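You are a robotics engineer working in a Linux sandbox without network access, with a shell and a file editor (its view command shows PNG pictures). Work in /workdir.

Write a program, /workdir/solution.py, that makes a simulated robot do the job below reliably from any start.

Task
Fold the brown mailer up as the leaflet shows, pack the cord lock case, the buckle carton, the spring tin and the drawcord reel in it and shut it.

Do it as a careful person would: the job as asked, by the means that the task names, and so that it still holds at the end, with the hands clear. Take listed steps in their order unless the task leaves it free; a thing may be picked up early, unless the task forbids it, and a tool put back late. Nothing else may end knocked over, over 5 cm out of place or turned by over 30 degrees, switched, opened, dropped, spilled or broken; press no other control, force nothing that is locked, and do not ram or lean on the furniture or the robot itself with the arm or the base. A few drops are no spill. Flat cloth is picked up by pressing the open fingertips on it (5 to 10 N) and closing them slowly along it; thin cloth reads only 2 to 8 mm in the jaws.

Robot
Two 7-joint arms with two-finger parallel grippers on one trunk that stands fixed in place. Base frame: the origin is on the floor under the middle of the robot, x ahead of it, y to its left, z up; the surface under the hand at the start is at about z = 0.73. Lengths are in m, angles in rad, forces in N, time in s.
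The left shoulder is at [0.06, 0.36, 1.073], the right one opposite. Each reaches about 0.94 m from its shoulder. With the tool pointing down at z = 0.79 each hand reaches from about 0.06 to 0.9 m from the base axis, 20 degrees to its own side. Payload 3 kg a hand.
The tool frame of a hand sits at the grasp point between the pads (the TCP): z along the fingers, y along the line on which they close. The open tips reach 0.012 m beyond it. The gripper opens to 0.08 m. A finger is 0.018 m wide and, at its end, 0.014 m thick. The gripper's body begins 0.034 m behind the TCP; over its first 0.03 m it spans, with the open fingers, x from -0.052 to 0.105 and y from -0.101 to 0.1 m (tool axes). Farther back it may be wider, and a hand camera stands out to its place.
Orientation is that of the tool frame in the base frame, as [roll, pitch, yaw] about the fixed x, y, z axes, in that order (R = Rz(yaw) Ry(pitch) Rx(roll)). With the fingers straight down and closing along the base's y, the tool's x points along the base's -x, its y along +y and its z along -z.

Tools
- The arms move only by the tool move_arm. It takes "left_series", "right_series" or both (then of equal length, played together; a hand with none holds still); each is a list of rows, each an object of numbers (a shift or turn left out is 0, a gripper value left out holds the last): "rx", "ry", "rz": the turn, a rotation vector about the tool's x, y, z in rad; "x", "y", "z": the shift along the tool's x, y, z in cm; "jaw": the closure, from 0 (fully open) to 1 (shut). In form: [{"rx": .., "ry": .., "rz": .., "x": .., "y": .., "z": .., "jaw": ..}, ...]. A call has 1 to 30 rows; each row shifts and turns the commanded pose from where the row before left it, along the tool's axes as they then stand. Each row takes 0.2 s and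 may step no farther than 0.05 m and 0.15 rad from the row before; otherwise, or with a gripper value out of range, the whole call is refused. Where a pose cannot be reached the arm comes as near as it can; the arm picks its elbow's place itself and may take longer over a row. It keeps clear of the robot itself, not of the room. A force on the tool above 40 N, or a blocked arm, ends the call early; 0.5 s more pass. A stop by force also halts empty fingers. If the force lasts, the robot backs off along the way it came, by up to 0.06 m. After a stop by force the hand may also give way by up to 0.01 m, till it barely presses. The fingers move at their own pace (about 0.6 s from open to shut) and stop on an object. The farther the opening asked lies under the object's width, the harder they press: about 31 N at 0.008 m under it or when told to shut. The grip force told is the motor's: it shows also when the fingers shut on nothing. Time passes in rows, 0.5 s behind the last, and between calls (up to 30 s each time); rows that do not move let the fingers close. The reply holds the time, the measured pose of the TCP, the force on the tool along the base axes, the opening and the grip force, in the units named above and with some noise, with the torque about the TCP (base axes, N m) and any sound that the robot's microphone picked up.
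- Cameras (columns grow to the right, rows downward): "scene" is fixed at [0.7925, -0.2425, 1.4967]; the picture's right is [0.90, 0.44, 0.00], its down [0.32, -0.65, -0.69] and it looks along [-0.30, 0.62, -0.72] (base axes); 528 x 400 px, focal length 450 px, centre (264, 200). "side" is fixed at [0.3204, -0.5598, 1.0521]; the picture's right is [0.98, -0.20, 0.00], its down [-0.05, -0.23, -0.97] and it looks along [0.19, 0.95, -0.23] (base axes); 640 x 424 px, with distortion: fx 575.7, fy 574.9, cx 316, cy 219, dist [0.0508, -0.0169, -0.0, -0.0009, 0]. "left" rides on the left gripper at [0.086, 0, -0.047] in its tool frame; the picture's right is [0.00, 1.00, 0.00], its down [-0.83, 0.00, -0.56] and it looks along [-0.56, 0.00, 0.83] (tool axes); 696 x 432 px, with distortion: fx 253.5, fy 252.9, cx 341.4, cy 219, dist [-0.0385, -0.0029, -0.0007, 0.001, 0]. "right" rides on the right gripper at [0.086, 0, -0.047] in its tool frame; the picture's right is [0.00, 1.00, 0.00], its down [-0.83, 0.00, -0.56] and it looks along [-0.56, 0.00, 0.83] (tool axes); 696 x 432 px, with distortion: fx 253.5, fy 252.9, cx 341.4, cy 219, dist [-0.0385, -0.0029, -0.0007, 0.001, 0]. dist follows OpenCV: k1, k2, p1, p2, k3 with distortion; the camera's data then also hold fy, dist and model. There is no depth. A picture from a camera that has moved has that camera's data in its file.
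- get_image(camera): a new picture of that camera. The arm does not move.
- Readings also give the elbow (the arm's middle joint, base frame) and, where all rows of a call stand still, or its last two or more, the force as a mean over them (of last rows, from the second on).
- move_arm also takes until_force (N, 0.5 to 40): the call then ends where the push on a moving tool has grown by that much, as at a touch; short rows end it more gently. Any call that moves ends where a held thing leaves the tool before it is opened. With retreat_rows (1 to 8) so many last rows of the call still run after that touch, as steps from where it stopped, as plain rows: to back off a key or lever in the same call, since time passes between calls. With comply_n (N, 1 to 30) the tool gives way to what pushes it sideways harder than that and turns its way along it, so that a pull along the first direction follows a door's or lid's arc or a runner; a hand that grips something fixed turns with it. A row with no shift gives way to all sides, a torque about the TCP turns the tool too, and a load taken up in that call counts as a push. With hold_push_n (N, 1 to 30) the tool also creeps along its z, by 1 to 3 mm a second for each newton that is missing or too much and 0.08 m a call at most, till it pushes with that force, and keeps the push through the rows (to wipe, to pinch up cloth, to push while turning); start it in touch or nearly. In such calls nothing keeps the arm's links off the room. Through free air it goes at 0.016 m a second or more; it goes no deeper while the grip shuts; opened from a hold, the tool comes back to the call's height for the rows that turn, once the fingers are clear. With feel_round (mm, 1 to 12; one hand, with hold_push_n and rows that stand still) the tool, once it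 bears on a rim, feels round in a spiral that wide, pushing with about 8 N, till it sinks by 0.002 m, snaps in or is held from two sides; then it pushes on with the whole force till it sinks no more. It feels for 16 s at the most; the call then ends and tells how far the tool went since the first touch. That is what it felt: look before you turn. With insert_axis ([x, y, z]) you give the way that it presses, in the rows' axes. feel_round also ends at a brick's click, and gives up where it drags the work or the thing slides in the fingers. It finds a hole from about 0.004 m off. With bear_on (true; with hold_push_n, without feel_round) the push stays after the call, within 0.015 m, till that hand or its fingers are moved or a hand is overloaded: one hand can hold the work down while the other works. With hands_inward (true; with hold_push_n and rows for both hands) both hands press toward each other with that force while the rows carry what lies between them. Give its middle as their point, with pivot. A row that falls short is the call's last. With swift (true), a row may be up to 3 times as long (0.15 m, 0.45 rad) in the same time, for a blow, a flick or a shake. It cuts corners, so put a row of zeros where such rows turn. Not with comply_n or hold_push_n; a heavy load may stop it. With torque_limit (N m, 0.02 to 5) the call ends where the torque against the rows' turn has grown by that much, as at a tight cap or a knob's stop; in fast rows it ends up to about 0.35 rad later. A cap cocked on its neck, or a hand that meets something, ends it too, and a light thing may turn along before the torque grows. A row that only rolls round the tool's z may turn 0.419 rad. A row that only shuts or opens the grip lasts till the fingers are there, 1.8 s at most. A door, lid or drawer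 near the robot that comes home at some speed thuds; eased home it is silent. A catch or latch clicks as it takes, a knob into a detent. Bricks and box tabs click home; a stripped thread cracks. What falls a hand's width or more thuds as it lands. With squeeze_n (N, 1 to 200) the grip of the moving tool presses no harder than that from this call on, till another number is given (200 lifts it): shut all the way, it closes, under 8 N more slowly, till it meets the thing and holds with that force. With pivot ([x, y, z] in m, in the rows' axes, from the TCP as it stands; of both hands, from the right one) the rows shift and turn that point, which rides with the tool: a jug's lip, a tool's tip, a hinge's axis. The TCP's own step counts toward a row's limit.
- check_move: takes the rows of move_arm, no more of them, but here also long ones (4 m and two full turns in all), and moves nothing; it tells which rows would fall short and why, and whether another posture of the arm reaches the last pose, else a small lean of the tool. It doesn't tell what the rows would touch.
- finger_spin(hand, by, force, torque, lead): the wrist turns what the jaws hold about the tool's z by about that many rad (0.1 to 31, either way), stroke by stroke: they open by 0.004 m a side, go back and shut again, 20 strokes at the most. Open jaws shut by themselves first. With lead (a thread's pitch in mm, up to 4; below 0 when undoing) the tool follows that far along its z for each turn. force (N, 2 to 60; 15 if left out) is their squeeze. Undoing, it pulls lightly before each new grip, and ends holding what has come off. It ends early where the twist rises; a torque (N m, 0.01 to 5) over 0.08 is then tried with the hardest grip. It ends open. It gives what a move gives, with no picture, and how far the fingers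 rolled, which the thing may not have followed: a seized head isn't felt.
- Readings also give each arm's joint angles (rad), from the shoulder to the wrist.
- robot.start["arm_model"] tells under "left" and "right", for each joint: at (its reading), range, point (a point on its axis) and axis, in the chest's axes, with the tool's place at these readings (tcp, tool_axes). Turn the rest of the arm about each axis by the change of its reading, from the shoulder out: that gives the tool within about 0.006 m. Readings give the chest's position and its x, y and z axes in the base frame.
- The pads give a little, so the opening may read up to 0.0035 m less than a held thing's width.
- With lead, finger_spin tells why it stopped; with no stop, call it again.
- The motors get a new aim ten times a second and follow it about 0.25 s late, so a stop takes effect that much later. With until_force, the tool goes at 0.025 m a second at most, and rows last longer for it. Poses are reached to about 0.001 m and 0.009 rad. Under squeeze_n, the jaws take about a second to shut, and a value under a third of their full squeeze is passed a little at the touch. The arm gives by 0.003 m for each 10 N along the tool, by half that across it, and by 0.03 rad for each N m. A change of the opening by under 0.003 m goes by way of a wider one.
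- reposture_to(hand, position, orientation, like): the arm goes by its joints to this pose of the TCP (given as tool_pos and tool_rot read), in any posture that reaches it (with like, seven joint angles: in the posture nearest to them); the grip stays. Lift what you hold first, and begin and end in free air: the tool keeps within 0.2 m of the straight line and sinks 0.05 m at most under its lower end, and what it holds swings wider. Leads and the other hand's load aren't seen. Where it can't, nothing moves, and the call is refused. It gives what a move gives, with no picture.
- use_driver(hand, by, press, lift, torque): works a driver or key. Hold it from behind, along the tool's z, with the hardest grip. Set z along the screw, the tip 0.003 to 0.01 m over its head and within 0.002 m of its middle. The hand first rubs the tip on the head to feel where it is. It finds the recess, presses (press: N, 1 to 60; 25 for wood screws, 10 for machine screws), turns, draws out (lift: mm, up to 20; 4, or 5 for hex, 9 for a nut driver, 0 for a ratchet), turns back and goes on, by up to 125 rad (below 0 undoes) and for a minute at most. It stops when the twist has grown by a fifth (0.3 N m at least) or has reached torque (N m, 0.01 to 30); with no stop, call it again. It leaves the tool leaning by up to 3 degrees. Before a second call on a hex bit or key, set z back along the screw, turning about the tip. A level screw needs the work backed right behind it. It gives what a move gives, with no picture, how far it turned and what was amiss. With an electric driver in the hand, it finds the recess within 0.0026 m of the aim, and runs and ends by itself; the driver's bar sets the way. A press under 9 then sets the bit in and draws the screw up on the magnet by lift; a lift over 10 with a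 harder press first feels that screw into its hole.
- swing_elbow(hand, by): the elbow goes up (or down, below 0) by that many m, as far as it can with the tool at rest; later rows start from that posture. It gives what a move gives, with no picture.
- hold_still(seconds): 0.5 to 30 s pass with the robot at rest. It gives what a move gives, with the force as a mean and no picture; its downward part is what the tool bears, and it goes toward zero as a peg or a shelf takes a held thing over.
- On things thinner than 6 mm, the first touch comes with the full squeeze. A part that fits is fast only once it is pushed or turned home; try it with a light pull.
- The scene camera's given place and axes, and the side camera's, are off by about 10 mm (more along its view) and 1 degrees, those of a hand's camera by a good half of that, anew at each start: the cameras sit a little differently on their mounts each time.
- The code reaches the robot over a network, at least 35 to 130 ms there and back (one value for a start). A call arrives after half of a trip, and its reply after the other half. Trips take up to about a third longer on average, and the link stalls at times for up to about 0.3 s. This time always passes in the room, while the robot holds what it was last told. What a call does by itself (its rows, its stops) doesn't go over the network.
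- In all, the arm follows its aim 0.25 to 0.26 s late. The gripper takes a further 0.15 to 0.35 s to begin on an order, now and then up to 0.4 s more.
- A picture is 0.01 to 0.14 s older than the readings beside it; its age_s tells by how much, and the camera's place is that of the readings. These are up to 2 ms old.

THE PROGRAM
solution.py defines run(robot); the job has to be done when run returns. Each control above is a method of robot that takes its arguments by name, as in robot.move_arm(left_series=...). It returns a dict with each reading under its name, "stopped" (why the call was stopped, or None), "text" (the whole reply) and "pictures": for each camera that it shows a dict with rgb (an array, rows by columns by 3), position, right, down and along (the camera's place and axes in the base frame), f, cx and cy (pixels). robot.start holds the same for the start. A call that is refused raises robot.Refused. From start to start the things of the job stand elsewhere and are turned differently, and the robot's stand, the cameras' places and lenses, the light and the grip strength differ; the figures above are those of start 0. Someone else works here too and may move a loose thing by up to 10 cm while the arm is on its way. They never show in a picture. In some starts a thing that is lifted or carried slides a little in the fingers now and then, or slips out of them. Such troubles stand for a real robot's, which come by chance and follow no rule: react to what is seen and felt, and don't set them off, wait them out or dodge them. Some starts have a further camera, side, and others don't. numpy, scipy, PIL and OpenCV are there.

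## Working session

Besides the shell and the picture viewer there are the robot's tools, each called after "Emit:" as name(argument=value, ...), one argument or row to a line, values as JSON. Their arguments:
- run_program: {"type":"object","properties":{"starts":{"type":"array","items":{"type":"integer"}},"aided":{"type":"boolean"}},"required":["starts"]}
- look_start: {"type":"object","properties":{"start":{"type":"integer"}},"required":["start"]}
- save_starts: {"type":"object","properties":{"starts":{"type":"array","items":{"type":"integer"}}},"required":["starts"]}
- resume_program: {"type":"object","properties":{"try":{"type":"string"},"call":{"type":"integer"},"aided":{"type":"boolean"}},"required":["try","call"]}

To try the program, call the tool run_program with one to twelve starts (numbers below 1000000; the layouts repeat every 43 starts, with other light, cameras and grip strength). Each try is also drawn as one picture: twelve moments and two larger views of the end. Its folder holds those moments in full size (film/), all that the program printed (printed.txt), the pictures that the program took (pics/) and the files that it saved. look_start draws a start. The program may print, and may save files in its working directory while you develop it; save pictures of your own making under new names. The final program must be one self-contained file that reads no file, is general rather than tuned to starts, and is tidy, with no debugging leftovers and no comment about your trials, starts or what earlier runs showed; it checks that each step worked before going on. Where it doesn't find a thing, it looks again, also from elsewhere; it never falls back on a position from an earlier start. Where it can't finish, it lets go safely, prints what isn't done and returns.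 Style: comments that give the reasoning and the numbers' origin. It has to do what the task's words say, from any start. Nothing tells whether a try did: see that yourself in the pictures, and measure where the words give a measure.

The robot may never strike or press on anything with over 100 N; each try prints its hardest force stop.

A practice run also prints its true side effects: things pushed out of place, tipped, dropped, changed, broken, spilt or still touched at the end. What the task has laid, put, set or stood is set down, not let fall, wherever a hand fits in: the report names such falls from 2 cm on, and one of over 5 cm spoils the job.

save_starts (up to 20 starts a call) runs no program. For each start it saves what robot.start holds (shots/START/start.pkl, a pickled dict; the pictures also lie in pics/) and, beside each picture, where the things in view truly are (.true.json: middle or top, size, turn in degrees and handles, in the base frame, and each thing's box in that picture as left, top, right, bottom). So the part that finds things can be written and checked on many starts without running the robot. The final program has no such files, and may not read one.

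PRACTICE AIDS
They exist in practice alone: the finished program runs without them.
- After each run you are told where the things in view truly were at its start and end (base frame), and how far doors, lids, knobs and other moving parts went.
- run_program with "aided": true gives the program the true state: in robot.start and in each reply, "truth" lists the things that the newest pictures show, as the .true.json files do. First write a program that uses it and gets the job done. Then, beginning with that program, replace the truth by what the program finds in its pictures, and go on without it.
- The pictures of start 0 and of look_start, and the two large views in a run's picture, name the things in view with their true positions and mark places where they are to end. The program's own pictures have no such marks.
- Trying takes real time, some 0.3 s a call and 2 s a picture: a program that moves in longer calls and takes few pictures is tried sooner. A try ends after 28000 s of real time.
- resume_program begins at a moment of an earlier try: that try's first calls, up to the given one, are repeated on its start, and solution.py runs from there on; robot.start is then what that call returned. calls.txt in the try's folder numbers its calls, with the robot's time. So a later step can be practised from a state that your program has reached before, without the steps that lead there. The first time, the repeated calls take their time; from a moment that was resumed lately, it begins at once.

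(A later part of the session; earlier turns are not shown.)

View /workdir/runs/101_start279/film.png

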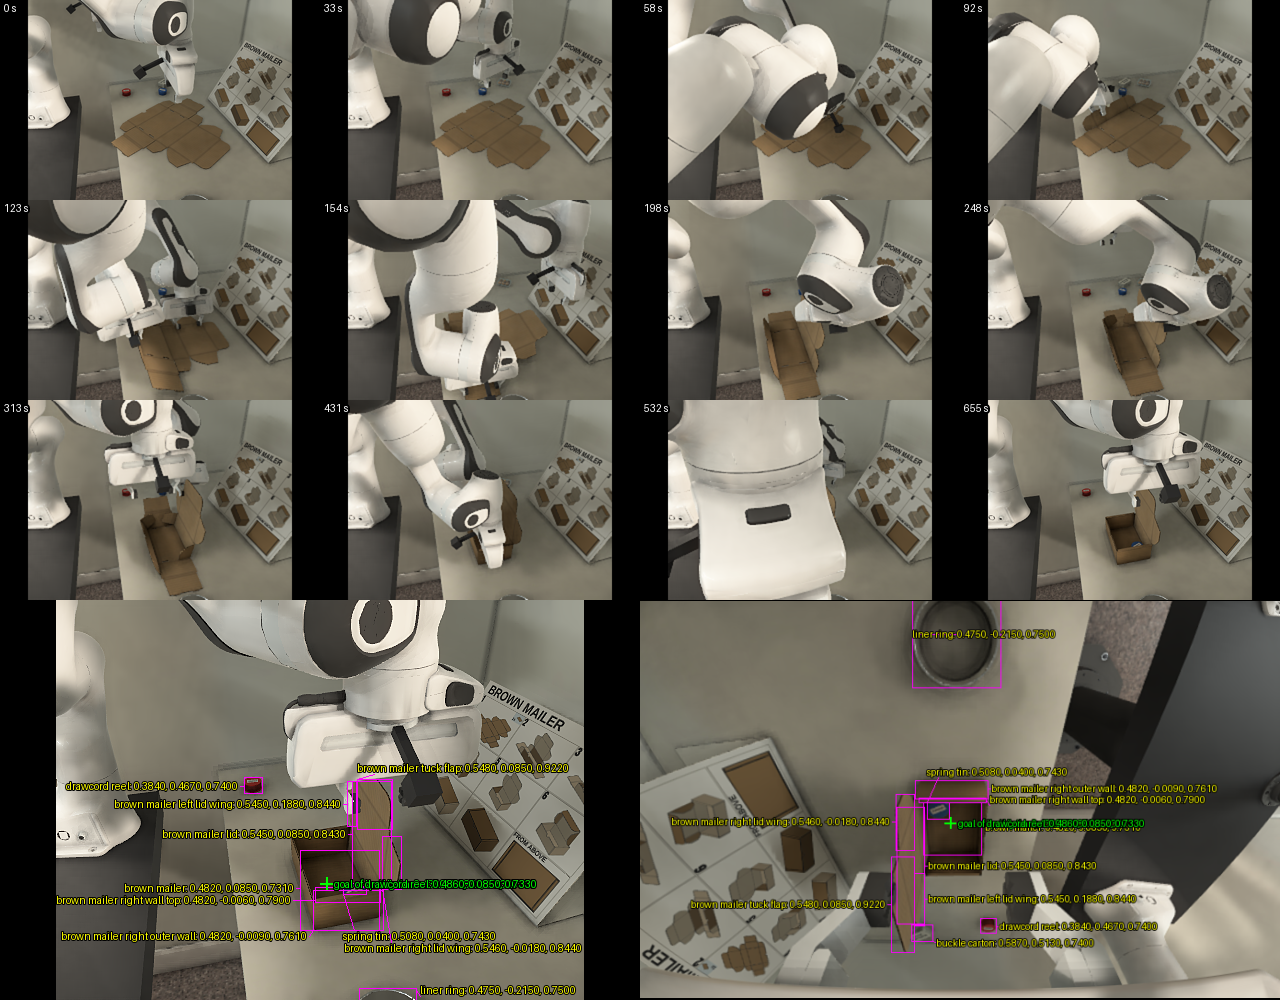

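```bash
cd /workdir; grep -v "^$" /tmp/m_new3.txt | grep -E "SW|!!" ; wc -l /tmp/m_new3.txt; cat src/f_items.py src/h_run.py; ls runs/101_start279/pics | tail -22
```

```text
32 X420/490 Y32 sim 627 cpu 17 []  SW[2 park r 41/32/420]  0:c11 3:c13 7:c25 8:c11
43 /tmp/m_new3.txt


# ---------------------------------------------------------------- handling the items
# The left hand does this, since the items lie on its side. A grasp is given in the item's
# frame (x along its length) as the tool's axes and the width that the jaws will read.

GRASP_HEIGHT = 11 + TIP  # the fingertips reach halfway down an item
CARRY_HEIGHT = 45 + TIP  # it is carried 12 mm above the others, so that it has not far to fall


def grasp_pose(item, grasp, height):
    """A leaning hand aims its fingertips at the item, not its TCP."""
    R = rot(Z, item['yaw']) @ grasp[0]
    return vec(item['x'] - 18 * R[0, 2], item['y'] - 18 * R[1, 2], TABLE + height), R


def at_item(bot, item, grasp, height):
    """The waypoint, in the left hand's frame of work, that has this grasp over the item."""
    return bot.to_frame('left', grasp_pose(item, grasp, height))


def reach_of(name):
    length, width, _ = ITEMS[name]
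    return length / 2 if is_round(name) else np.hypot(length, width) / 2


def outline_of(name, item):
    length, width, _ = ITEMS[name]
    angles = np.arange(0, 360, 15)
    ring = np.column_stack([cos(angles), sin(angles), 0 * angles])
    ring = ring if is_round(name) else ring / np.abs(ring).max(1, keepdims=True)
    return (ring * vec(length, width, 0) / 2) @ rot(Z, item['yaw']).T + vec(item['x'], item['y'], TABLE + 20)


def surroundings(bot, name):
    """Points on the other items and on the mailer."""
    return np.vstack([outline_of(other, place) for other, place in bot.items.items() if other != name]
                     + [in_room(EDGE_POINTS, bot.state)])


def grasp_margin(bot, name, grasp):
    """How much room the hand has on its way down to this grasp: from the wall, the leaflet, the mailer, the other
    items and the end of its reach (the wrist, 215 mm behind the TCP, gets 790 mm from the shoulder)."""
    p, R = grasp_pose(bot.items[name], grasp, GRASP_HEIGHT)
    body = some(hand_balls(p + np.outer((0, 35, 70, 105), Z), R[None]), 0, FINGERS)
    around = surroundings(bot, name)
    margin = min(bot.room.clearance(body).min(), gap(body, (around, vec(0))).min(),
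                 765 - np.hypot(*(p - 215 * R[:, 2] - bot.arm['left'].points[0])[:2]))
    x, y, _ = np.abs((around - p) @ upright(R)).T
    # The fingers stand 8 mm off the item and are 13.5 mm thick; 5 mm from them is as good as 10 from a wall.
    return min(margin, 5 + np.maximum(x - 9, y - grasp[1] / 2 - 21.5).min())


def plain_grasps(name):
    """Upright, across the length: the way the item goes into the mailer."""
    return [(down(rot(Z, turn) @ Y), ITEMS[name][0]) for turn in range(0, 360, 30 if is_round(name) else 180)]


def awkward_grasps(name):
    """Also across the width, askew (the jaws turn the item straight) and leaning."""
    length, width, _ = ITEMS[name]
    turns = range(0, 360, 15) if is_round(name) else [t + d for t in range(0, 360, 90) for d in (0, -15, 15)]
    return [(rot(Z, turn) @ lean(Y, tilt) @ down(Y), length if abs(cos(turn)) > 0.7 else width)
            for turn in turns for tilt in (0, -15, 15, -30, 28)]


def lane_end(room, y):
    """How far ahead the hand can turn round: it sweeps 120 mm, at a height where the leaflet has leant back by 45."""
    return min(740, room.foot(y - vec(0, 130)).min() - 85)


def lay_flat(bot, name, low):
    """An item that has slipped out may have come down on edge. Then the jaws meet it 4 mm above where its top should
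    be and square it up, their opening tells which way its faces look, and the fingers push it over."""
    R, height = low[1], ITEMS[name][2]
    over = -unit(R[:, 0] * vec(1, 1, 0))
    # With its middle 10 mm higher than was thought, it would seem that much farther from the camera.
    p = vec(*low[0][:2], height + 4 + np.abs(R[2]) @ (9, 0, TIP)) - 10 * over
    opening = bot.width('left')
    bot.go('left', [(p + 25 * Z, R), (p, R)], step=8, again=0, until_force=15)
    bot.grip('left', 0, squeeze=7)
    width = bot.width('left')
    bot.grip('left', opening)
    if width < 10:
        bot.go('left', [moved(low, z=20)])
        return
    # It is pushed away from the camera, which has seen its print, or else to the side with more room.
    if width < height + 8:
        over = max((R[:, 1], -R[:, 1]), key=lambda way: np.linalg.norm(
            surroundings(bot, name) - bot.to_base('left', (p + 35 * way, R))[0], axis=1).min())
    del bot.items[name]
    # It falls once it leans by 35 degrees; at this height that takes a push of 25 mm, and it may slide by 10.
    behind, beyond = p - 40 * over + 7 * Z, p + 17 * over + 7 * Z
    bot.go('left', [(p + 30 * Z, R)] + [(behind + 23 * Z, R, 0)] * 4 + [(behind, R), (beyond, R)], step=7, again=0)
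    raise Trouble(f'the {name} stood on edge')


def pick(bot, name, grasps, onward):
    """Takes the item with the grasp that suits both it and the way onward(grasp); returns that grasp."""
    def way(grasp):
        item = bot.items[name]
        # The hand comes and goes by the lane between the lid and the wall.
        y = np.clip(item['y'], bot.room.wall - 260, bot.room.wall - 130)
        clear = {**item, 'x': min(item['x'], lane_end(bot.room, y)), 'y': y}
        return [at_item(bot, place, grasp, z) for place, z in
                ((clear, 150), (item, 130), (item, GRASP_HEIGHT), (item, CARRY_HEIGHT), (clear, CARRY_HEIGHT))] + onward(grasp)

    def effort(grasp):
        return max(0, 15 - grasp_margin(bot, name, grasp)) + 4 * np.linalg.norm(grasp[0][:2, 2])

    def best_grasp():
        """Planning is slow, so it ends after the six roomiest grasps if one of them will do."""
        ranked, costs = sorted(grasps, key=effort)[:30], []
        for grasp in ranked:
            if len(costs) < 6 or min(costs) > effort(grasp) + 30:
                costs.append(effort(grasp) + bot.plan('left', way(grasp))[1])
        return ranked[np.argmin(costs)]

    bot.release('left')
    for _ in range(3):
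        grasp = best_grasp()
        bot.clear_for('left', way(grasp))
        bot.swing('left', way(grasp))
        opening = min(80, grasp[1] + 16)
        bot.go('left', [(*w, opening) for w in way(grasp)[:2]])
        # A last look from close by, since someone may have moved it.
        was = bot.items[name]
        if not bot.spot(name, [bot.shot('left')], (was['x'] - 110, was['x'] + 110, was['y'] - 110, was['y'] + 110)):
            del bot.items[name]
            raise Trouble(f'the {name} is no longer there')
        item = bot.items[name]
        item['yaw'] = was['yaw'] + wrap(2 * (item['yaw'] - was['yaw'])) / 2
        if near(was, item, 15, 15):
            break
    else:
        raise Trouble(f'the {name} does not stay put')
    above, low, *lifted = way(grasp)[1:5]
    bot.go('left', [above, moved(low, z=40)])
    if name in bot.lifted:
        lay_flat(bot, name, low)
    bot.go('left', [low], step=8, again=0, until_force=15)
    bot.grip('left', 0)
    if abs(bot.width('left') - grasp[1]) > 6:
        del bot.items[name]
        raise Trouble(f'the {name} is not in the jaws')
    bot.lifted.add(name)
    bot.go('left', lifted, step=18)
    return grasp


def still_held(bot, name, grasp):
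    if abs(bot.width('left') - grasp[1]) > 6:
        raise Trouble(f'the {name} has slipped out')


def swept_by_blank(bot):
    """Level points that the blank passes over on its way to the place of work."""
    if bot.state.get('back', 0) > 40:
        # Once the lid stands, the hand's camera needs room to pass its wing.
        return np.array([(x, bot.place['y'] + 210) for x in range(300, 900, 20)])
    places = carry_places(bot.state, bot.first_place) + carry_places(bot.first_place, bot.place)
    points = [in_room(EDGE_POINTS, place)[::6, :2] for place in places]
    # The camera of the hand that holds the lid down comes low beside it, and so do the fingers that raise the left flap.
    return np.vstack(points + [vec(bot.first_place['x'] + 165, bot.first_place['y'] + 190)]
                     + [vec(bot.place['x'] + x, bot.place['y'] + y) for x in (-50, -28, -6) for y in (230, 262)])


def badly_placed(bot, name, swept):
    item = bot.items[name]
    return (np.hypot(*(swept - (item['x'], item['y'])).T).min() < reach_of(name) + 8
            or max(grasp_margin(bot, name, grasp) for grasp in plain_grasps(name)) < 8)


def free_spot(bot, name, swept):
    """A place with room all round, where the item can lie with its length ahead."""
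    def worth(spot):
        others = [distance(spot, item) for other, item in bot.items.items() if other != name]
        clear = np.hypot(*(swept - (spot['x'], spot['y'])).T).min()
        return min(others + [115, 2 * clear]) - 0.03 * distance(spot, bot.items[name])

    room = bot.room
    return max(({'x': x, 'y': y, 'yaw': 0} for y in np.arange(bot.place['y'] + 200, room.wall - 124, 15)
                for x in np.arange(max(room.edge + 50, 380), lane_end(room, y), 15)), key=worth)


def shift_item(bot, name, swept):
    """Sets the item down in a free place."""
    spot = free_spot(bot, name, swept)

    def onward(grasp):
        item = bot.items[name]
        ahead = np.degrees(np.arctan2(grasp[0][1, 1], grasp[0][0, 1]))
        askew = wrap(4 * ahead) / 4
        yaw = item['yaw'] + wrap(2 * (-(ahead if is_round(name) else askew) - item['yaw'])) / 2
        return [at_item(bot, {**spot, 'yaw': yaw}, grasp, z) for z in (CARRY_HEIGHT, GRASP_HEIGHT + 1)]

    bot.set_frame('left', ROOM)
    grasp = pick(bot, name, awkward_grasps(name), onward)
    way = onward(grasp)
    bot.go('left', way[:-1], step=35)
    bot.go('left', way[-1:], step=9, again=0)
    still_held(bot, name, grasp)
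    bot.grip('left', min(80, grasp[1] + 14))
    bot.items[name] = spot
    bot.lifted.remove(name)
    bot.rise('left')


def find_missing(bot, names):
    for name in names:
        if name not in bot.items:
            bot.search(name)


def make_room(bot):
    """Moves the items that lie where the blank is to go, or where they are hard to grasp."""
    find_missing(bot, ITEMS)
    swept = swept_by_blank(bot)
    for name in ITEMS:
        if badly_placed(bot, name, swept):
            shift_item(bot, name, swept)


# Two rows, seen from the front wall, filled from the right. The upright lid keeps the hand from the back row,
# so an item for it is set down in the middle and pushed. name: where it is set down, up to which x and y the floor
# is still bare, and the fingers' x, y and opening as they push it.
PACKING = {'spring tin': ((33, -4), (78, 48), [(33, -38, 14), (33, -32, 14), (47, -3, 14)]),
           'cord lock case': ((-22, -6), (22, 48), [(-22, -41, 20), (-22, -3, 20)]),
           'buckle carton': ((23, -23), (78, -1), [(-26, -23, 0), (-5, -23, 0)]),
           'drawcord reel': ((-33, -23), (0, -1), [])}


def fingers(x, y, z, opening=None):
    """Upright in the mailer, closing along its length; z is the fingertips' height."""
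    return vec(x, y, z + TIP), down(-Y), opening


def put_in(bot, name, x, y):
    def onward(grasp):
        # Round the lid's left wing, then over the wall (61 mm) in front of the lid.
        p, R = at_item(bot, bot.items[name], grasp, CARRY_HEIGHT)
        return [(vec(-270, np.clip(p[1], -60, 120), p[2]), R), fingers(-270, -22, 45), fingers(-160, -22, 45),
                fingers(-160, -22, 85), fingers(x, -22, 85), fingers(x, y, 66), fingers(x, y, 30), fingers(x, y, 18)]

    def take():
        bot.set_frame('left', bot.state)
        return pick(bot, name, plain_grasps(name), onward)

    bring(bot, bot.place)
    find_missing(bot, [name])
    grasp = None
    if max(grasp_margin(bot, name, grasp) for grasp in plain_grasps(name)) >= 3:
        with suppress(OutOfReach):
            grasp = take()
    if grasp is None:
        shift_item(bot, name, swept_by_blank(bot))
        grasp = take()
    way = onward(grasp)
    del bot.items[name]
    bot.go('left', way[:-2], step=35)
    # The hand's body clears the walls by 3 mm with the fingertips at 18; the item is then 4 mm above the base.
    bot.go('left', way[-2:], step=9, again=0)
    still_held(bot, name, grasp)
    bot.grip('left', grasp[1] + 6)
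    bot.packed.append(name)


def fallen_in(shot, state, bare):
    """The x, y and yaw in the mailer of whatever hides the part of its floor that should be bare, or None."""
    xs, ys = np.arange(-78, bare[0]), np.arange(-46, bare[1])
    grid = np.stack(np.broadcast_arrays(xs[:, None], ys, 24), 2) @ rot(Z, state['yaw']).T + vec(state['x'], state['y'], TABLE)
    patch = np.uint8(sample(shot.brown, shot.pixels(grid)) < 0.5)
    for operation, size in ((cv2.MORPH_CLOSE, 11), (cv2.MORPH_OPEN, 15)):
        patch = cv2.morphologyEx(patch, operation, np.ones((size, size)), borderValue=0)
    if patch.sum() < 450:  # a third of the smallest item's top
        return None
    (column, row), _, angle = cv2.minAreaRect(cv2.findNonZero(patch))
    return xs[0] + row, ys[0] + column, wrap(-4 * angle) / 4


def draw_into_place(bot, name):
    """If the item has slipped out over the mailer, it may lie in the next one's way or lean on a wall. The
    fingertips bear on its top and draw it to where it belongs; another look tells whether it has followed."""
    goal, bare, _ = PACKING[name]
    for attempt in range(3):
        bot.approach('left', [fingers(-20, -30, bot.high)])
        lying = fallen_in(bot.shot('left'), bot.state, bare)
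        if lying is None:
            return
        x, y, yaw = lying
        # The hand's body has to keep off the lid, which lets it turn by 20 degrees.
        yaw = 0 if is_round(name) else np.clip(yaw, -20, 20)
        if attempt and np.hypot(x - goal[0], y - goal[1]) < 7 and abs(yaw) < 8:
            break
        x, y, top = np.clip(x, -62, 62), np.clip(y, -40, -4), 2 * HALF_CARD + ITEMS[name][2]
        way = [(vec(x, y, z + TIP), rot(Z, yaw) @ down(-Y), 6) for z in (90, 50, top)]
        bot.go('left', way[:2])
        with suppress(Trouble):  # the touch comes sooner if it stands on edge
            bot.go('left', way[2:], step=3, again=0, until_force=6)
        bot.press('left', 6)
        z = bot.pose('left')[0][2] - TIP
        bot.go('left', [fingers(*goal, z), fingers(*goal, z + 6), fingers(goal[0], -22, 90)], step=7, again=0)
    bot.packed.append(name)


def pack(bot, name):
    (x, y), _, pushes = PACKING[name]
    if name not in bot.items and name not in bot.packed:
        draw_into_place(bot, name)
    if name not in bot.packed:
        put_in(bot, name, x, y)
    elif pushes:
        bot.approach('left', [fingers(x, -22, 90)])
    else:
        return
    # The fingertips pass over the item at 32 and push it at 18.
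    way = [fingers(x, y, 32)]
    if pushes:
        way += [fingers(*pushes[0][:2], 32, pushes[0][2])] * 3 + [fingers(*p[:2], 18, p[2]) for p in pushes]
    bot.go('left', way, step=12)
    p, R = bot.pose('left')
    bot.go('left', [(p + vec(0, -3, 15), R), (vec(p[0], -22, 90), R), (vec(p[0], -30, bot.high), R)])
    bot.look(['left'])
    to_come = [other for other in PACKING if other not in bot.packed]
    if to_come and fallen_in(bot.shot('left'), bot.state, PACKING[to_come[0]][1]):
        bot.packed.remove(name)
        raise Trouble(f'the {name} leaves no room for the {to_come[0]}')


# ---------------------------------------------------------------- the job

STEPS = [('finding the things', survey),
         ('making room', make_room),
         ('raising the front wall', raise_front),
         ('bending the back crease', tip_up_base),
         ('raising the back wall', raise_back),
         ('folding in the left ears', lambda bot: prepare_side(bot, 'left')),
         ('folding in the right ears', lambda bot: prepare_side(bot, 'right')),
         ('rolling in the right wall', roll_right),
         ('rolling in the left wall', roll_left),
         *[(f'packing the {name}', lambda bot, name=name: pack(bot, name)) for name in PACKING],
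         ('bending the tuck', bend_tuck),
         ('bending the left wing', lambda bot: bend_wing(bot, 'left')),
         ('bending the right wing', lambda bot: bend_wing(bot, 'right')),
         ('shutting the lid', shut_lid)]
ATTEMPTS = 8


def achieve(bot, name, step):
    """Tries a step till its checks pass; before each new attempt the hands let go and the mailer is found anew."""
    bot.leeway = 20
    for attempt in range(ATTEMPTS):
        try:
            if attempt and bot.place:
                bot.look_from_both_sides()
            step(bot)
            return True
        except (Trouble, bot.robot.Refused) as trouble:
            print(f'{name}: {trouble}')
            bot.let_go()
            if isinstance(trouble, OutOfReach):
                bot.leeway = 7
    return False


def run(robot):
    bot = Bot(robot)
    for number, (name, step) in enumerate(STEPS):
        if not achieve(bot, name, step):
            print('Not done:', ', '.join(name for name, _ in STEPS[number:]))
            return
    print('The mailer is folded, packed and shut.')
363_right.json
363_right.png
366_left.json
366_left.png
373_left.json
373_left.png
374_right.json
374_right.png
377_left.json
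377_left.png
385_left.json
385_left.png
386_right.json
386_right.png
389_left.json
389_left.png
396_left.json
396_left.png
397_right.json
397_right.png
400_left.json
400_left.png
```

```bash
cd /workdir; ls runs/101_start279/pics/*.png | tail -40 | xargs -n1 basename | tr '\n' ' '; grep -n "def find_item" -B62 -A62 src/c_find.py | cut -d- -f2- | cut -c1-170
```

```text
182_right.png 185_right.png 192_right.png 195_right.png 205_right.png 209_left.png 217_right.png 233_left.png 261_right.png 263_right.png 269_left.png 294_left.png 297_left.png 308_left.png 309_left.png 312_left.png 321_left.png 322_right.png 324_left.png 326_left.png 328_left.png 331_left.png 339_left.png 340_right.png 343_left.png 350_left.png 351_right.png 354_left.png 362_left.png 363_right.png 366_left.png 373_left.png 374_right.png 377_left.png 385_left.png 386_right.png 389_left.png 396_left.png 397_right.png 400_left.png 

# name: (length, width, height); a round thing has no turn to find.
ITEMS = {'spring tin': (41, 41, 20), 'cord lock case': (64, 44, 22),
         'buckle carton': (62, 40, 21), 'drawcord reel': (42, 42, 21)}
GRID = 1.5


def is_round(name):
    return ITEMS[name][0] == ITEMS[name][1]


def item_looks(name, shot):
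    """What tells the item from the table: an image, the height at which the pattern lies, and the least score."""
    if name == 'drawcord reel':
        return np.clip(shot.rosy - 0.3, 0, 0.4) / 0.4, 11, 0.35
    if name == 'spring tin':
        return np.clip(-shot.yellow - 0.15, 0, 0.3) / 0.3, 10, 0.35
    if name == 'cord lock case':
        return np.clip(shot.rosy, -0.1, 0.2) * (np.abs(shot.yellow) < 0.4) / 0.2, 13, 0.15
    # From afar the carton's print blurs, and it scores less.
    return np.exp(shot.light - np.median(shot.light)), 21, 0.04 if shot.place[2] > TABLE + 250 else 0.11


def item_pattern(name, yaw):
    """A pattern that sums to nought; its positive and negative parts each weigh one."""
    span = np.arange(-33, 34) * GRID
    u = np.abs(span[:, None] * cos(yaw) + span * sin(yaw))
    v = np.abs(span * cos(yaw) - span[:, None] * sin(yaw))
    length, width, _ = ITEMS[name]
    # Distance outside the item's outline.
    out = np.hypot(u, v) - length / 2 if is_round(name) else np.maximum(u - length / 2, v - width / 2)
    if is_round(name):
        return blur(np.float32((out < 0) / (out < 0).sum() - (out > 12) / (out > 12).sum()), 4)
    if name == 'cord lock case':
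        # Two rows of three orange cord locks, 19 mm apart, in a bluish rim.
        high = np.minimum(np.hypot(u, v - 9.5), np.hypot(u - 19, v - 9.5)) < 7
        low = (out > -3) & (out < 4)
    else:
        # A white margin between the darker print and the shade round the carton.
        high = (out < 0) & (out > -6)
        low = ((out > 0) & (out < 7)) | ((u < 22) & (v < 11))
    return blur(np.float32(high / high.sum() - low / low.sum()), 0.7)


46:def find_item(name, shot, room, state, area):
    """The item's x, y, yaw and score within area = (x from, x to, y from, y to), or None."""
    image, height, least = item_looks(name, shot)
    xs, ys = (np.arange(low - 33 * GRID, high + 34 * GRID, GRID) for low, high in (area[:2], area[2:]))
    view, seen = shot.from_above(np.float32(image), xs, ys, height)
    # The mailer, the leaflet and the table's edge would mislead, and so would the two bright round things.
    seen &= shot.from_above(np.float32(shot.mailer_mask(state, 7)), xs, ys, height)[0] < 0.1
    seen &= (xs[:, None] < room.foot(ys) + 20) & (xs[:, None] > room.edge + 5)
    if is_round(name):
        view = cv2.morphologyEx(view, cv2.MORPH_CLOSE, np.ones((13, 13)))  # fills in the white label
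    else:
        bright = np.float32((shot.rosy > 0.5) | (shot.yellow < -0.35))
        seen &= blur(shot.from_above(bright, xs, ys, height)[0], 4) < 0.08
    seen = np.float32(seen)
    # What isn't seen takes the shade of its surroundings.
    view = view * seen + (1 - seen) * blur(view * seen, 8) / np.maximum(blur(seen, 8), 1e-4)
    possible = (cv2.blur(seen, (31, 31)) > 0.85) & room.on_table(xs[:, None], ys, 5)
    if name == 'buckle carton':
        # A deep shadow may pass for the print, but only thin strokes vanish under a closing. They darken it by 11 % or more.
        strokes = cv2.morphologyEx(view, cv2.MORPH_BLACKHAT, np.ones((7, 7)))
        possible = possible * np.minimum(1, cv2.blur(strokes, (15, 15)) / 0.11)
    yaws = [0] if is_round(name) else np.arange(0, 180, 6)
    scores = np.array([cv2.matchTemplate(view, item_pattern(name, yaw), cv2.TM_CCORR) for yaw in yaws])
    scores *= possible[33:-33, 33:-33]
    k, row, column = np.unravel_index(np.argmax(scores), scores.shape)
    best = scores[k, row, column]
    if best < least:
        return None
    # The middle of the peak is steadier than its top.
    turns = np.arange(-3, 4) if len(yaws) > 1 else np.zeros(1, int)
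    near = np.pad(scores, ((0, 0), (5, 5), (5, 5)))[(k + turns) % len(yaws), row:row + 11, column:column + 11]
    weights = np.maximum(near - 0.85 * best, 0)
    dk, dr, dc = ((weights * (i - i.mean())).sum() / weights.sum() for i in np.indices(near.shape))
    return {'x': xs[row + 33] + dr * GRID, 'y': ys[column + 33] + dc * GRID, 'yaw': 6 * (k + dk), 'score': best}


def on_leaflet(along, up, yaw):
    """Points on the leaflet, from the middle of its foot. It is 420 by 297 mm and leans back by 29 degrees."""
    return np.column_stack(np.broadcast_arrays(up * sin(29), -along, up * cos(29))) @ rot(Z, yaw).T


class Room:
    """What bounds the free table: its front edge, the wall on the left and the leaflet at the back."""

    XS, YS = np.arange(150, 1050, 2.0), np.arange(-450, 850, 2.0)

    def __init__(self, shots, blank):
        xs, ys = self.XS, self.YS
        # The floor is darker than the table. The robot's stand is darker still, so the edge is the farthest clear step.
        steps = self.all_along(np.hstack([s[:, np.abs(ys - blank['y']) < 350] for s in self.slopes(shots, 0)]))
        steps *= xs < blank['x']
        self.edge = float(xs[(steps >= min(0.025, steps.max())) & (steps >= np.roll(steps, 1))].max())
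        # The wall throws a dark seam some 22 mm before its face.
        steps = self.all_along(np.vstack([-s[np.abs(xs - self.edge - 200) < 180] for s in self.slopes(shots, 1)]).T)
        self.wall = float(ys[np.argmax(steps * (ys > blank['y'] + 250))]) + 22
        corner, yaw = self.find_leaflet(shots, blank)
        along = np.minimum(420, (corner[1] - ys) / cos(yaw))
        self.feet = np.where(along > -10, corner[0] + along * sin(yaw), xs[-1])
        # To the right of the place of work stands another leaflet like it.
        right = ys < self.wall - 560
        self.feet[right] = np.minimum(self.feet[right], self.feet[~right][:75].min())
        # Both as balls of 15 mm radius, which lie closer together along the left edge.
        columns = [(corner[1] - 8, 20)] + [(y, 45) for y in np.arange(corner[1] - 40, ys[0], -40)]
```

```bash
cd /workdir; python3 - <<'P'
import cv2,numpy as np
ims=[cv2.imread(f'runs/101_start279/pics/{n}_left.png') for n in (312,328,331,343)]
cv2.imwrite('/tmp/m0.png',np.vstack([np.hstack(ims[:2]),np.hstack(ims[2:])]))
P
cat dev/respot.py; sed -n 1,60p src/b_see.py | cut -c1-150
```

```text
"""replays logged item sightings with the current finder: respot.py [name]"""
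import glob,pickle,sys,os,re
os.environ['OMP_NUM_THREADS']=os.environ['OPENBLAS_NUM_THREADS']='1'
from data import saved
from multiprocessing import Pool
exec(''.join(open(f).read() for f in sorted(glob.glob('/workdir/src/[a-e]_*.py'))))
if os.environ.get('X'): exec(open(os.environ['X']).read())
cv2.setNumThreads(1)
def sightings(run,names):
    L=pickle.load(open(f'{run}/log.pkl','rb')); s=L['model']; b=Bot.__new__(Bot); b.arm={h:Arm(s['arm_model'][h],s['chest position'],s['chest axes']) for h in OTHER}; b.mount=L['mount']
    if 1 not in L['marks']: return
    m1=L['marks'][1]; room=Room.__new__(Room); room.__dict__=m1['room']
    P=sorted(f for f in glob.glob(f'{run}/pics/*.png') if '/000_' not in f and f.endswith(('left.png','right.png')))[-len(L['taken']):]
    if len(P)!=len(L['taken']): return
    for t,f in zip(L['taken'],P): t['file']=f
    b.casts={'left':[],'right':[]}
    def shot(t): b.reply=t['reply']; return b.shot(t['hand'],saved(t['file']))
    for t in L['taken'][:8]:
        if t['hand']=='left': shot(t)
    for l in open(f'{run}/dbg.txt'):
        m=re.match(r'\[(\d+)\] SPOT ('+'|'.join(names)+')',l)
        if not m: continue
        n,name=int(m[1]),m[2]; T=[t for t in L['taken'] if t['n']==n]
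        if not T or name not in T[0]['things'] or not T[0]['true']: continue
        t=T[0]; th=t['things'][name]; x,y,z=np.array(th['centre'])*1000
        close=t['reply']['left_tool_pos'][2]<0.9
        area=(x-110,x+110,y-110,y+110) if close else (room.edge,950,m1['place']['y']-150,room.wall)
        yield n,name,[shot(u) for u in ([L['taken'][0],t] if n<=m1['n'] and not close else [t])],room,t['true'],area,(x,y,z,th['yaw']),close,t['file']
def work(run):
    out=[]
    try:
      for n,name,shots,room,state,area,(x,y,z,yaw),close,f in sightings(run,NAMES):
        F=[i for i in (find_item(name,s,room,state,area) for s in shots) if i]
        i=max(F,key=lambda i:i['score']) if F else None
        # best score away from the truth
        o=0
        for s in shots:
            if 'SECOND' in globals(): find_item(name,s,room,state,area); o=max(o,SECOND[0]); continue
            s.hide(vec(x,y,z),HIDE); j=find_item(name,s,room,state,area); o=max(o,j['score'] if j else 0)
        out.append((os.path.basename(run),n,name,close,*((np.hypot(i['x']-x,i['y']-y),0 if is_round(name) else abs(wrap(2*(i['yaw']-yaw))/2),i['score']) if i else (999,0,0)),o,f))
    except Exception as e: print(run,repr(e))
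    return out
NAMES=sys.argv[1:] or list(ITEMS); HIDE=35
if __name__=='__main__':
    runs=[os.path.dirname(f) for f in sorted(glob.glob('/workdir/runs/*/log.pkl')) if int(f.split('/')[3][:3])>=58]
    R=sum(Pool().map(work,runs,1),[])
    for name in NAMES:
        for close in (0,1):
            A=np.array([r[4:8] for r in R if r[2]==name and r[3]==close]); g=A[A[:,0]<8]
            print(name,'close' if close else 'far',len(A),'bad',len(A)-len(g),'err',np.percentile(g[:,0],[50,95,100]).round(1),'yaw',np.percentile(g[:,1],[95,100]).round(1),'score',np.percentile(g[:,2],[0,5,50]).round(2),'other',np.percentile(A[:,3],[50,95,100]).round(2),'ratio',np.percentile(g[:,3]/g[:,2],[95,100]).round(2))
    for r in R:
        if r[4]>=8 or r[5]>8 or r[7]>0.8*r[6]: print('  ',*r[:4],np.round(r[4:8],2),os.path.basename(r[8]))


# ---------------------------------------------------------------- seeing

CORNERS, EDGE_POINTS = panel_points(), panel_points(spacing=5)
PANEL_ENDS = np.cumsum([len(corners) for corners in CORNERS.values()])[:-1]


def sample(image, uv):
    uv = np.asarray(uv, np.float32)
    return cv2.remap(image, uv[..., 0], uv[..., 1], cv2.INTER_LINEAR, borderValue=0)


def blur(image, sigma):
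    return cv2.GaussianBlur(image, (0, 0), sigma)


class Shot:
    """A hand camera's picture, freed of distortion, with its colours told against the table's."""

    def __init__(self, picture, mount, casts, hiding):
        # mount: the camera's offset from its given place (3 shifts, 3 turns); calibration updates it.
        # casts: the colour cast as each of this camera's pictures told it; this one's is added.
        self.mount = mount
        self.place = np.array(picture['position']) * 1000
        self.axes = np.column_stack([picture[k] for k in ('right', 'down', 'along')])
        self.f = vec(picture['f'], picture.get('fy', picture['f']))
        self.centre = vec(picture['cx'], picture['cy'])
        K = np.array([[self.f[0], 0, self.centre[0]], [0, self.f[1], self.centre[1]], [0, 0, 1]])
        rgb = cv2.undistort(np.float32(picture['rgb']), K, np.array(picture.get('dist', np.zeros(5)), float))
        self.known = np.float32(rgb.sum(2) > 0)
        for centre, radius in hiding:
            self.hide(centre, radius)
        # Log colour ratios are the same in sun and shade. Most of a picture is grey table or wall, so its 35th
        # percentile of yellowness is the colour cast. The median outvotes pictures filled by something else.
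        red, green, blue = np.moveaxis(np.log(blur(rgb, 0.7) + 4), 2, 0)
        self.light = (red + green + blue) / 3
        yellow, rosy = (red + green) / 2 - blue, red - green
        cast = np.percentile(yellow[self.known > 0], 35)
        casts.append((cast, np.median(rosy[np.abs(yellow - cast) < 0.05])))
        self.yellow, self.rosy = np.array([yellow, rosy]) - np.median(casts, axis=0)[:, None, None]
        # The card is 0.30 yellower than the table and 0.16 rosier; red and orange things are far rosier.
        self.brown = np.float32(np.clip((self.yellow - 0.05) / 0.2, 0, 1) * (self.rosy < 0.42))
        self.votes = cv2.resize((2 * self.brown - 1) * self.known, None, fx=0.5, fy=0.5, interpolation=cv2.INTER_AREA)

    def local(self, points):
        turn = Rotation.from_rotvec(np.radians(self.mount[3:])).as_matrix()
        return ((points - self.place) @ self.axes - self.mount[:3]) @ turn

    def pixels(self, points):
        q = self.local(points)
        return self.centre + self.f * q[..., :2] / np.maximum(q[..., 2:], 10)

    def hide(self, centre, radius):
        """Marks what a ball of the robot covers as unknown."""
        q = self.local(centre)
        if q[2] > radius / 2:
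            across = unit(np.cross(q, X))
            angles = np.arange(0, 360, 30)[:, None]
            rim = q + radius * (cos(angles) * across + sin(angles) * np.cross(unit(q), across))
```

View /tmp/m0.png

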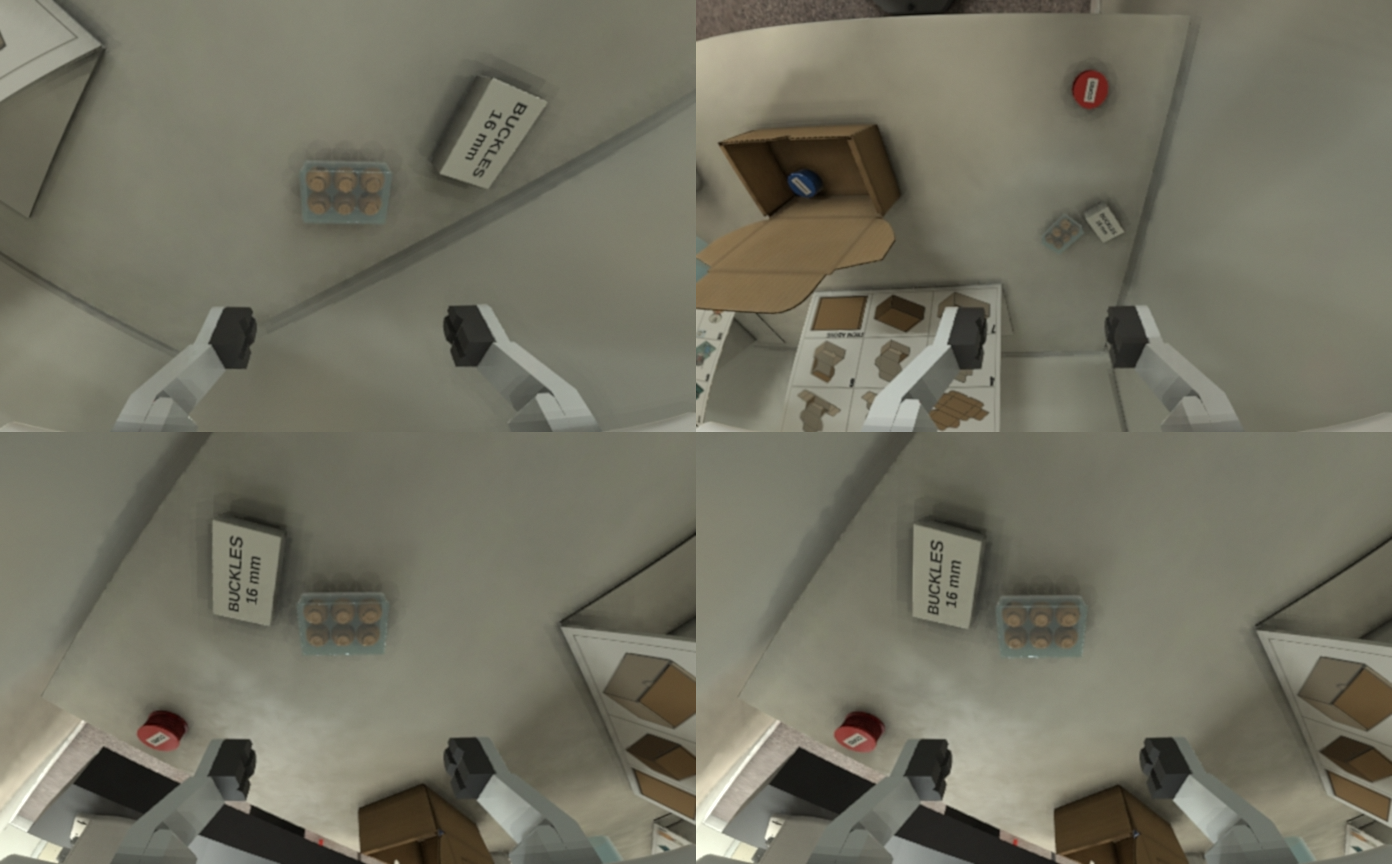

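View /workdir/runs/101_start277/film.png

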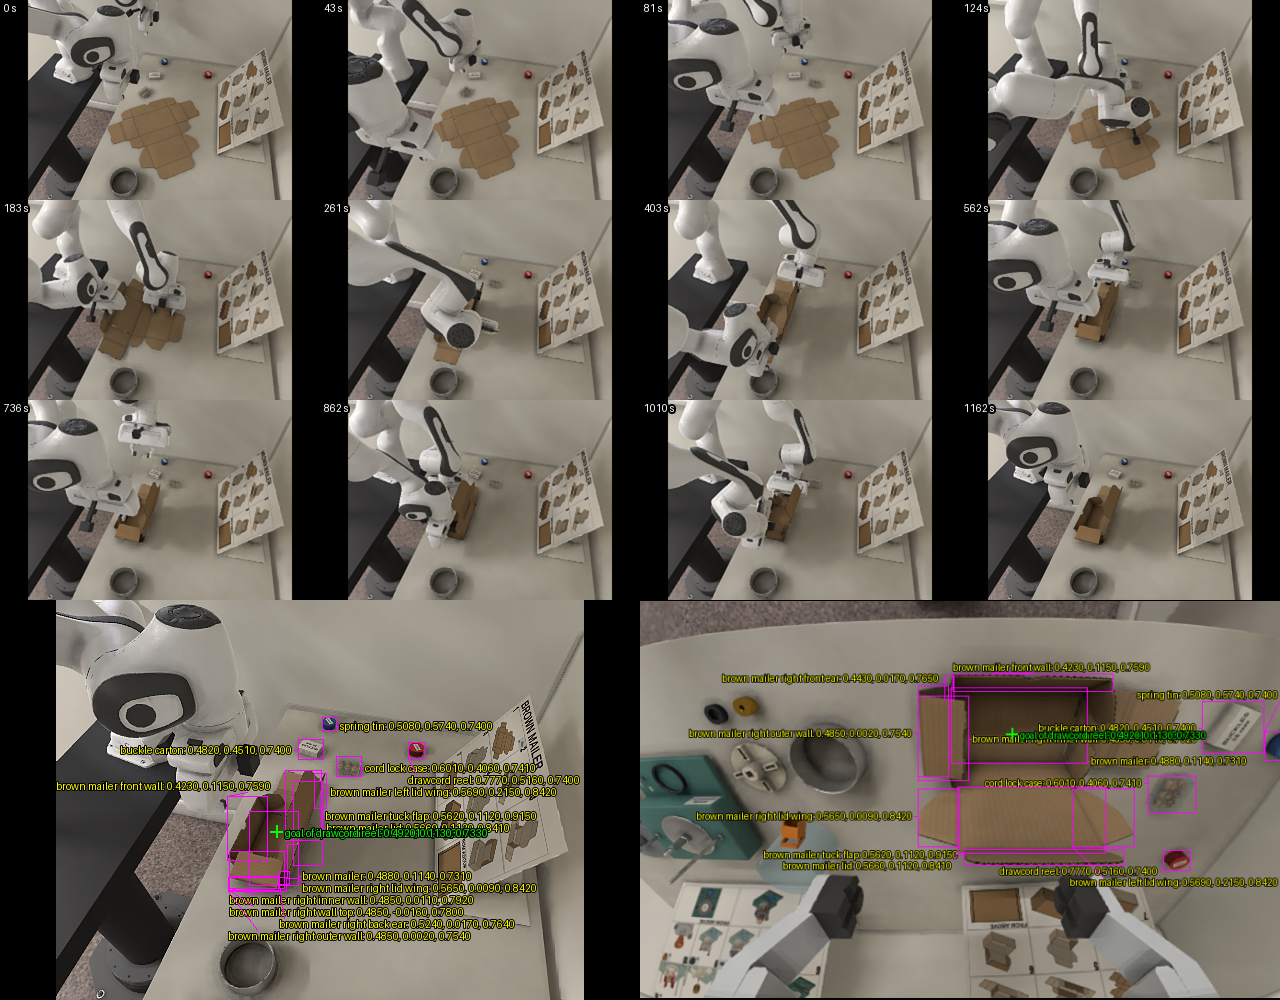

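```bash
cd /workdir; grep -n "^def " src/g_fold.py | tr '\n' ' '; echo; awk '/^def wall_angles/,/^def bend_tuck/' src/g_fold.py | cut -c1-170
```

```text
7:def turned_round(way): 12:def variants(): 21:def wedge(turn, roll, tilt, y, z): 28:def under_front(angle, reach): 37:def lift_edge(bot, hand, variant): 54:def share_out(bot, works, holds): 80:def raise_front(bot): 117:def front_grip(angle, lift=0, opening=None, up=50, x=63, tilt=25): 123:def rocked(state, way): 129:def pinch(bot, hand, way, kind, leave_room=None): 138:def still_pinched(bot, hand): 143:def carry_places(start, goal, step=20): 156:def bring(bot, goal): 196:def tip_up_base(bot): 233:def raise_back(bot): 275:def lid_grip(hand, angle, lift=0, opening=None, out=0, bend=0): 282:def hold_lid(bot, hand): 304:def back_ear_start(angle): 312:def back_ear_push(angle): 322:def fold_back_ear(bot, hand): 336:def fold_front_ear(bot, hand): 356:def fold_ears(bot, hand): 365:def flap_ramp(angle, tilt, y=-28): 371:def flap_peg(x, z, tilt, turn, y): 378:def raise_flap(bot, hand): 404:def prepare_side(bot, hand): 422:def straddle(pad, z, opening, y=-12): 427:def corner_grip(x, y, z, opening, turn, tilt=0, roll=0): 433:def flap_upright(bot, hand): 443:def wall_angles(hand, *angles): 447:def is_curled(bot, hand): 452:def push_curled(bot, hand, square_up): 471:def set_front(bot, hand, angle, tilt): 480:def seat_wall(bot, hand): 528:def roll_wall(bot, hand, fold): 539:def fold_right_flap(bot): 562:def fold_left_flap(bot): 579:def fold_curled_right_flap(bot): 597:def fold_curled_left_flap(bot): 601:def roll_right(bot): 606:def roll_left(bot): 618:def sideways(tilt=75): 622:def hold_ledge(bot, hand): 639:def bend_tuck(bot): 662:def bend_wing(bot, hand): 691:def lid_slope(bot): 695:def on_tuck(x, slope, tuck, face): 700:def lift_lid(bot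): 711:def tip_lid(bot): 724:def over_lid(y, z): 729:def tuck_in(bot): 753:def shut_lid(bot): 
def wall_angles(hand, *angles):
    return dict(zip((f'{hand} outer wall', f'{hand} wall top', f'{hand} inner wall'), angles))


def is_curled(bot, hand):
    """Whether the flap has been rolled before and has sprung back."""
    return bot.state.get(f'{hand} wall top', 0) + bot.state.get(f'{hand} inner wall', 0) > 48


def push_curled(bot, hand, square_up):
    """The outer finger pushes a curled flap upright; the inner one then comes over its end and presses it down.

    In between, square_up() sets the front and back walls upright. Any sooner, their ears would press the flap flat.
    """
    def grips(*places):
        return on_side(SIDE[hand], [corner_grip(x, ROLLED_AT[hand], z, opening, 0, tilt) for x, z, opening, tilt in places])

    # The jaws come down round the curl, which is 60 mm wide. The hand then tips outward as it pushes, or the
    # inner finger would meet the flap's end and unroll it.
    outside = 108 + 58 * cos(bot.state[f'{hand} outer wall'])
    upright = grips((outside, 90, 80, 0), (outside, 30, 80, 0), (128, 40, 80, 10), (110, 47, 80, 24), (97, 50, 80, 35))
    over = grips(*[(96, 50, 56, 35)] * 4, (96, 49, 54, 18), (97, 46, 50, 0), (97, 35, 50, 0))
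    bot.approach(hand, upright + over)
    bot.go(hand, upright[1:], step=10)
    square_up()
    bot.go(hand, over, step=5, turn=0.06)


def set_front(bot, hand, angle, tilt):
    """Pinches the front wall, if it is not held yet, and presses it down at this angle."""
    if bot.holding.get(hand) != 'front wall':
        way = [front_grip(bot.state['front'], 0, opening, up, 68, tilt) for opening, up in ((50, 100), (None, 50))]
        pinch(bot, hand, on_side(SIDE[hand], way), 'front wall')
    bot.go(hand, on_side(SIDE[hand], [front_grip(angle, -3.5, x=68, tilt=tilt)] * 2), step=2)
    bot.expect({'front': min(angle, 89)})


def seat_wall(bot, hand):
    """Closes the jaws on the doubled wall and presses its top down with the palm till both tabs click home."""
    def both_pads(z, opening, x=90):
        return straddle(x - opening / 2, z, opening, y)

    def go(way, **options):
        bot.go(hand, on_side(SIDE[hand], way), **options)

    y, bot.clicks, bot.holding[hand] = ROLLED_AT[hand], 0, 'side wall'
    go([straddle(*p, y) for p in ((52, 33, 45), (57, 28, 40), (62, 24, 35), (67, 22, 30), (72, 22, 24), (78, 22, 18))], step=4)
    go([both_pads(20, 14, 88)] * 2, step=6)
    # The wall is three cards thick, 9.4 mm, or up to 20 while its tabs stand on the base. A hard grip would pry its top up.
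    bot.grip(hand, 0, squeeze=10)
    if bot.width(hand) > 26:
        raise Trouble(f'the {hand} inner wall is jammed')
    if bot.width(hand) < 6:
        bot.expect(wall_angles(hand, 18, 30, 0))
        raise Trouble(f'the {hand} flap has slipped past the finger')
    if bot.holding[OTHER[hand]] != 'front wall':
        # The front ear props the wall's top up unless the front wall is upright. The back ear is now
        # clamped in the doubled wall, so the other hand is free to change over.
        bot.expect({**wall_angles(hand, 90, 85, 95), 'front': 83, 'back': 87, 'lid': 3})
        try:
            set_front(bot, OTHER[hand], 90, 27)
        except (Trouble, bot.robot.Refused):
            bot.release(OTHER[hand])
            set_front(bot, OTHER[hand], 90, 21)
    # The tabs slip into their slots only while the wall is held loosely.
    for light in (9, 7, 4):
        bot.grip(hand, light)
        go([both_pads(12, light)], step=3)
        go([both_pads(9, light)] * 2, step=3)
        go([both_pads(9, 14)] * 3)
        go([straddle(70, 9, 30, y)] * 2 + [straddle(70, 25, 30, y)])
        if bot.clicks >= 2:
            break
        go([both_pads(20, 14, 88)] * 2, step=6)
        bot.grip(hand, 0)
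    bot.park(OTHER[hand])
    bot.release(hand)
    bot.rise(hand)
    # Where clicks were missed, the look has to tell.
    if bot.clicks < 2:
        bot.check(hand, wall_angles(hand, (90, 80, 100), (86, 60, 120), (94, 60, 130)))
    bot.settle({**wall_angles(hand, 90, 88, 92), f'{hand} front ear': 90, f'{hand} back ear': 90})
    bot.look([hand])


def roll_wall(bot, hand, fold):
    """Lets fold() put the flap over the ears, then seats it. Let go of too soon, a flap springs back curled."""
    try:
        fold(bot)
        seat_wall(bot, hand)
    except Trouble:
        if is_curled(bot, hand):
            bot.expect({**wall_angles(hand, 42, 52, 62), **({'front': 68, 'back': 70} if hand == 'right' else {})})
        raise


def fold_right_flap(bot):
    """The ears fit under the wall's top only if the front and back walls stand upright. The left hand sets the
    back wall so; the right catches the front wall with its outer finger while the inner one folds the flap over."""
    up = flap_upright(bot, 'right') + [flap_peg(*p) for p in ((128, 93, 35, 60, -25), (120, 94, 32, 90, -28),
                                                              (107, 95, 26, 110, -30), (95, 96, 18, 125, -34))]
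    catch = [corner_grip(120, -78, 76, 56, 55, 20, 4)] + [
        corner_grip(*p, 66, 70, 23, 12) for p in ((110, -90, 68), (100, -92, 58), (92, -90, 49), (92, -74, 49), (92, -54.5, 49))]
    fold = [corner_grip(*p) for p in ((93, -54, 48, 64, 60, 18, 12), (94, -53.5, 47, 60, 50, 11, 12), (95, -52.5, 43, 56, 43, 4, 8))]
    square = [corner_grip(*p) for p in ((97, -53, 42, 54, 25), (98, -50, 42, 52, 10), (98, -40, 40, 50, 0), (97, -22, 35, 50, 0))]
    hold_lid(bot, 'left')
    bot.approach('right', up + catch + fold + square)
    bot.go('right', up[1:] + catch[:2], step=11)
    # Sent 6 mm too low, the left hand presses with 10 to 16 N.
    bot.go('left', [lid_grip('left', 92, -6, bend=-1)], step=8)
    if bot.force('left')[2] < 6:
        bot.go('right', catch[:1] + up[:3:-1], step=20)
        raise Trouble('the lid has slid in the jaws')
    bot.go('right', catch[2:], step=8)
    bot.expect(wall_angles('right', 90, 90, 30))
    bot.go('right', fold, step=5, turn=0.08)
    bot.go('right', square, step=6, turn=0.1)


def fold_left_flap(bot):
    """The outer finger pushes the flap over, the inner one draws its end down inside."""
    up = flap_upright(bot, 'left') + [flap_peg(*p) for p in ((128, 93, 35, 60, -20), (120, 94, 32, 90, -12),
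                                                             (107, 95, 26, 90, -12), (95, 96, 18, 90, -12))]
    # The upright front wall digs its ear into the flap and would jam it. Nudged in, the ear lets the flap spring up behind it.
    nudge = [straddle(x, z, 0, -27) for x, z in ((132, 100), (132, 41), (104, 32), (104, 32), (120, 45), (132, 100))]
    over = [straddle(*p) for p in ((90, 98, 50), (72, 88, 50), (60, 76, 50), (50, 63, 55))]
    inside = [straddle(*p) for p in ((48, 50, 55), (47, 44, 50), (47, 35, 50))]
    bot.approach('left', on_side(-1, nudge + up + over + inside))
    bot.go('left', on_side(-1, nudge[1:]), step=12)
    bot.go('left', on_side(-1, [moved(up[0], z=55), up[0]]))
    bot.go('left', on_side(-1, up[1:]), step=12)
    bot.expect(wall_angles('left', 90, 90, 30))
    bot.go('left', on_side(-1, over), step=8)
    bot.go('left', on_side(-1, inside), step=5)


def fold_curled_right_flap(bot):
    """No finger of the right hand is free to catch the front wall. So the left lays one on the peak of each left
    ear (61 mm high), presses with about 18 N, and draws both walls upright by closing its jaws."""
    def on_ears(z, opening):
        return on_side(-1, [touching(vec(87, 0, z), sideways(82), (-9, 0, TIP), opening)])[0]

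    def square_up():
        bot.go('left', [on_ears(*p) for p in [*np.linspace((53, 80), (48, 44), 7), (48, 44), (48, 44)]])

    bring(bot, bot.place)
    bot.approach('left', [moved(on_ears(100, 80), -30), on_ears(64, 80), on_ears(48, 44)])
    bot.holding['left'] = 'ears'
    bot.go('left', [on_ears(64, 80)], step=25)
    bot.go('left', [on_ears(55, 80)], step=2)
    bot.expect({'left outer wall': 18})
    push_curled(bot, 'right', square_up)


def fold_curled_left_flap(bot):
    push_curled(bot, 'left', lambda: set_front(bot, 'right', 90, 25))


def roll_right(bot):
    if 'right inner wall' not in bot.settled:
        roll_wall(bot, 'right', fold_curled_right_flap if is_curled(bot, 'right') else fold_right_flap)


def roll_left(bot):
    """The right wall now keeps the back wall up."""
    if 'left inner wall' not in bot.settled:
        bot.release('left')
        bring(bot, bot.place)
        set_front(bot, 'right', 90, 25)
        roll_wall(bot, 'left', fold_curled_left_flap if is_curled(bot, 'left') else fold_left_flap)
    bot.settle({'front': 89, 'base': 0})


# ---------------------------------------------------------------- shutting the lid

def sideways(tilt=75):
    return lean(X, tilt) @ down(-X)


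def hold_ledge(bot, hand):
    """Lays both fingers on a side wall's top (61 mm high) and presses with about 20 N. They spread as wide as
    that side's wing allows, so that the mailer cannot swivel."""
    y, opening = (-1, 76) if f'{hand} wing' in bot.settled else (-17, 50)

    def ledge(z):
        return touching(vec(91, y, 61 + z), sideways(79), (-9, 0, TIP), opening)

    if bot.holding.get(hand) == 'ledge':
        return
    way = on_side(SIDE[hand], [moved(ledge(30), 50), ledge(12), ledge(0), ledge(-8)])
    bot.approach(hand, way)
    bot.holding[hand] = 'ledge'
    bot.go(hand, way[1:3], step=25)
    bot.go(hand, way[3:] * 2, step=3)


def bend_tuck(bot):
```

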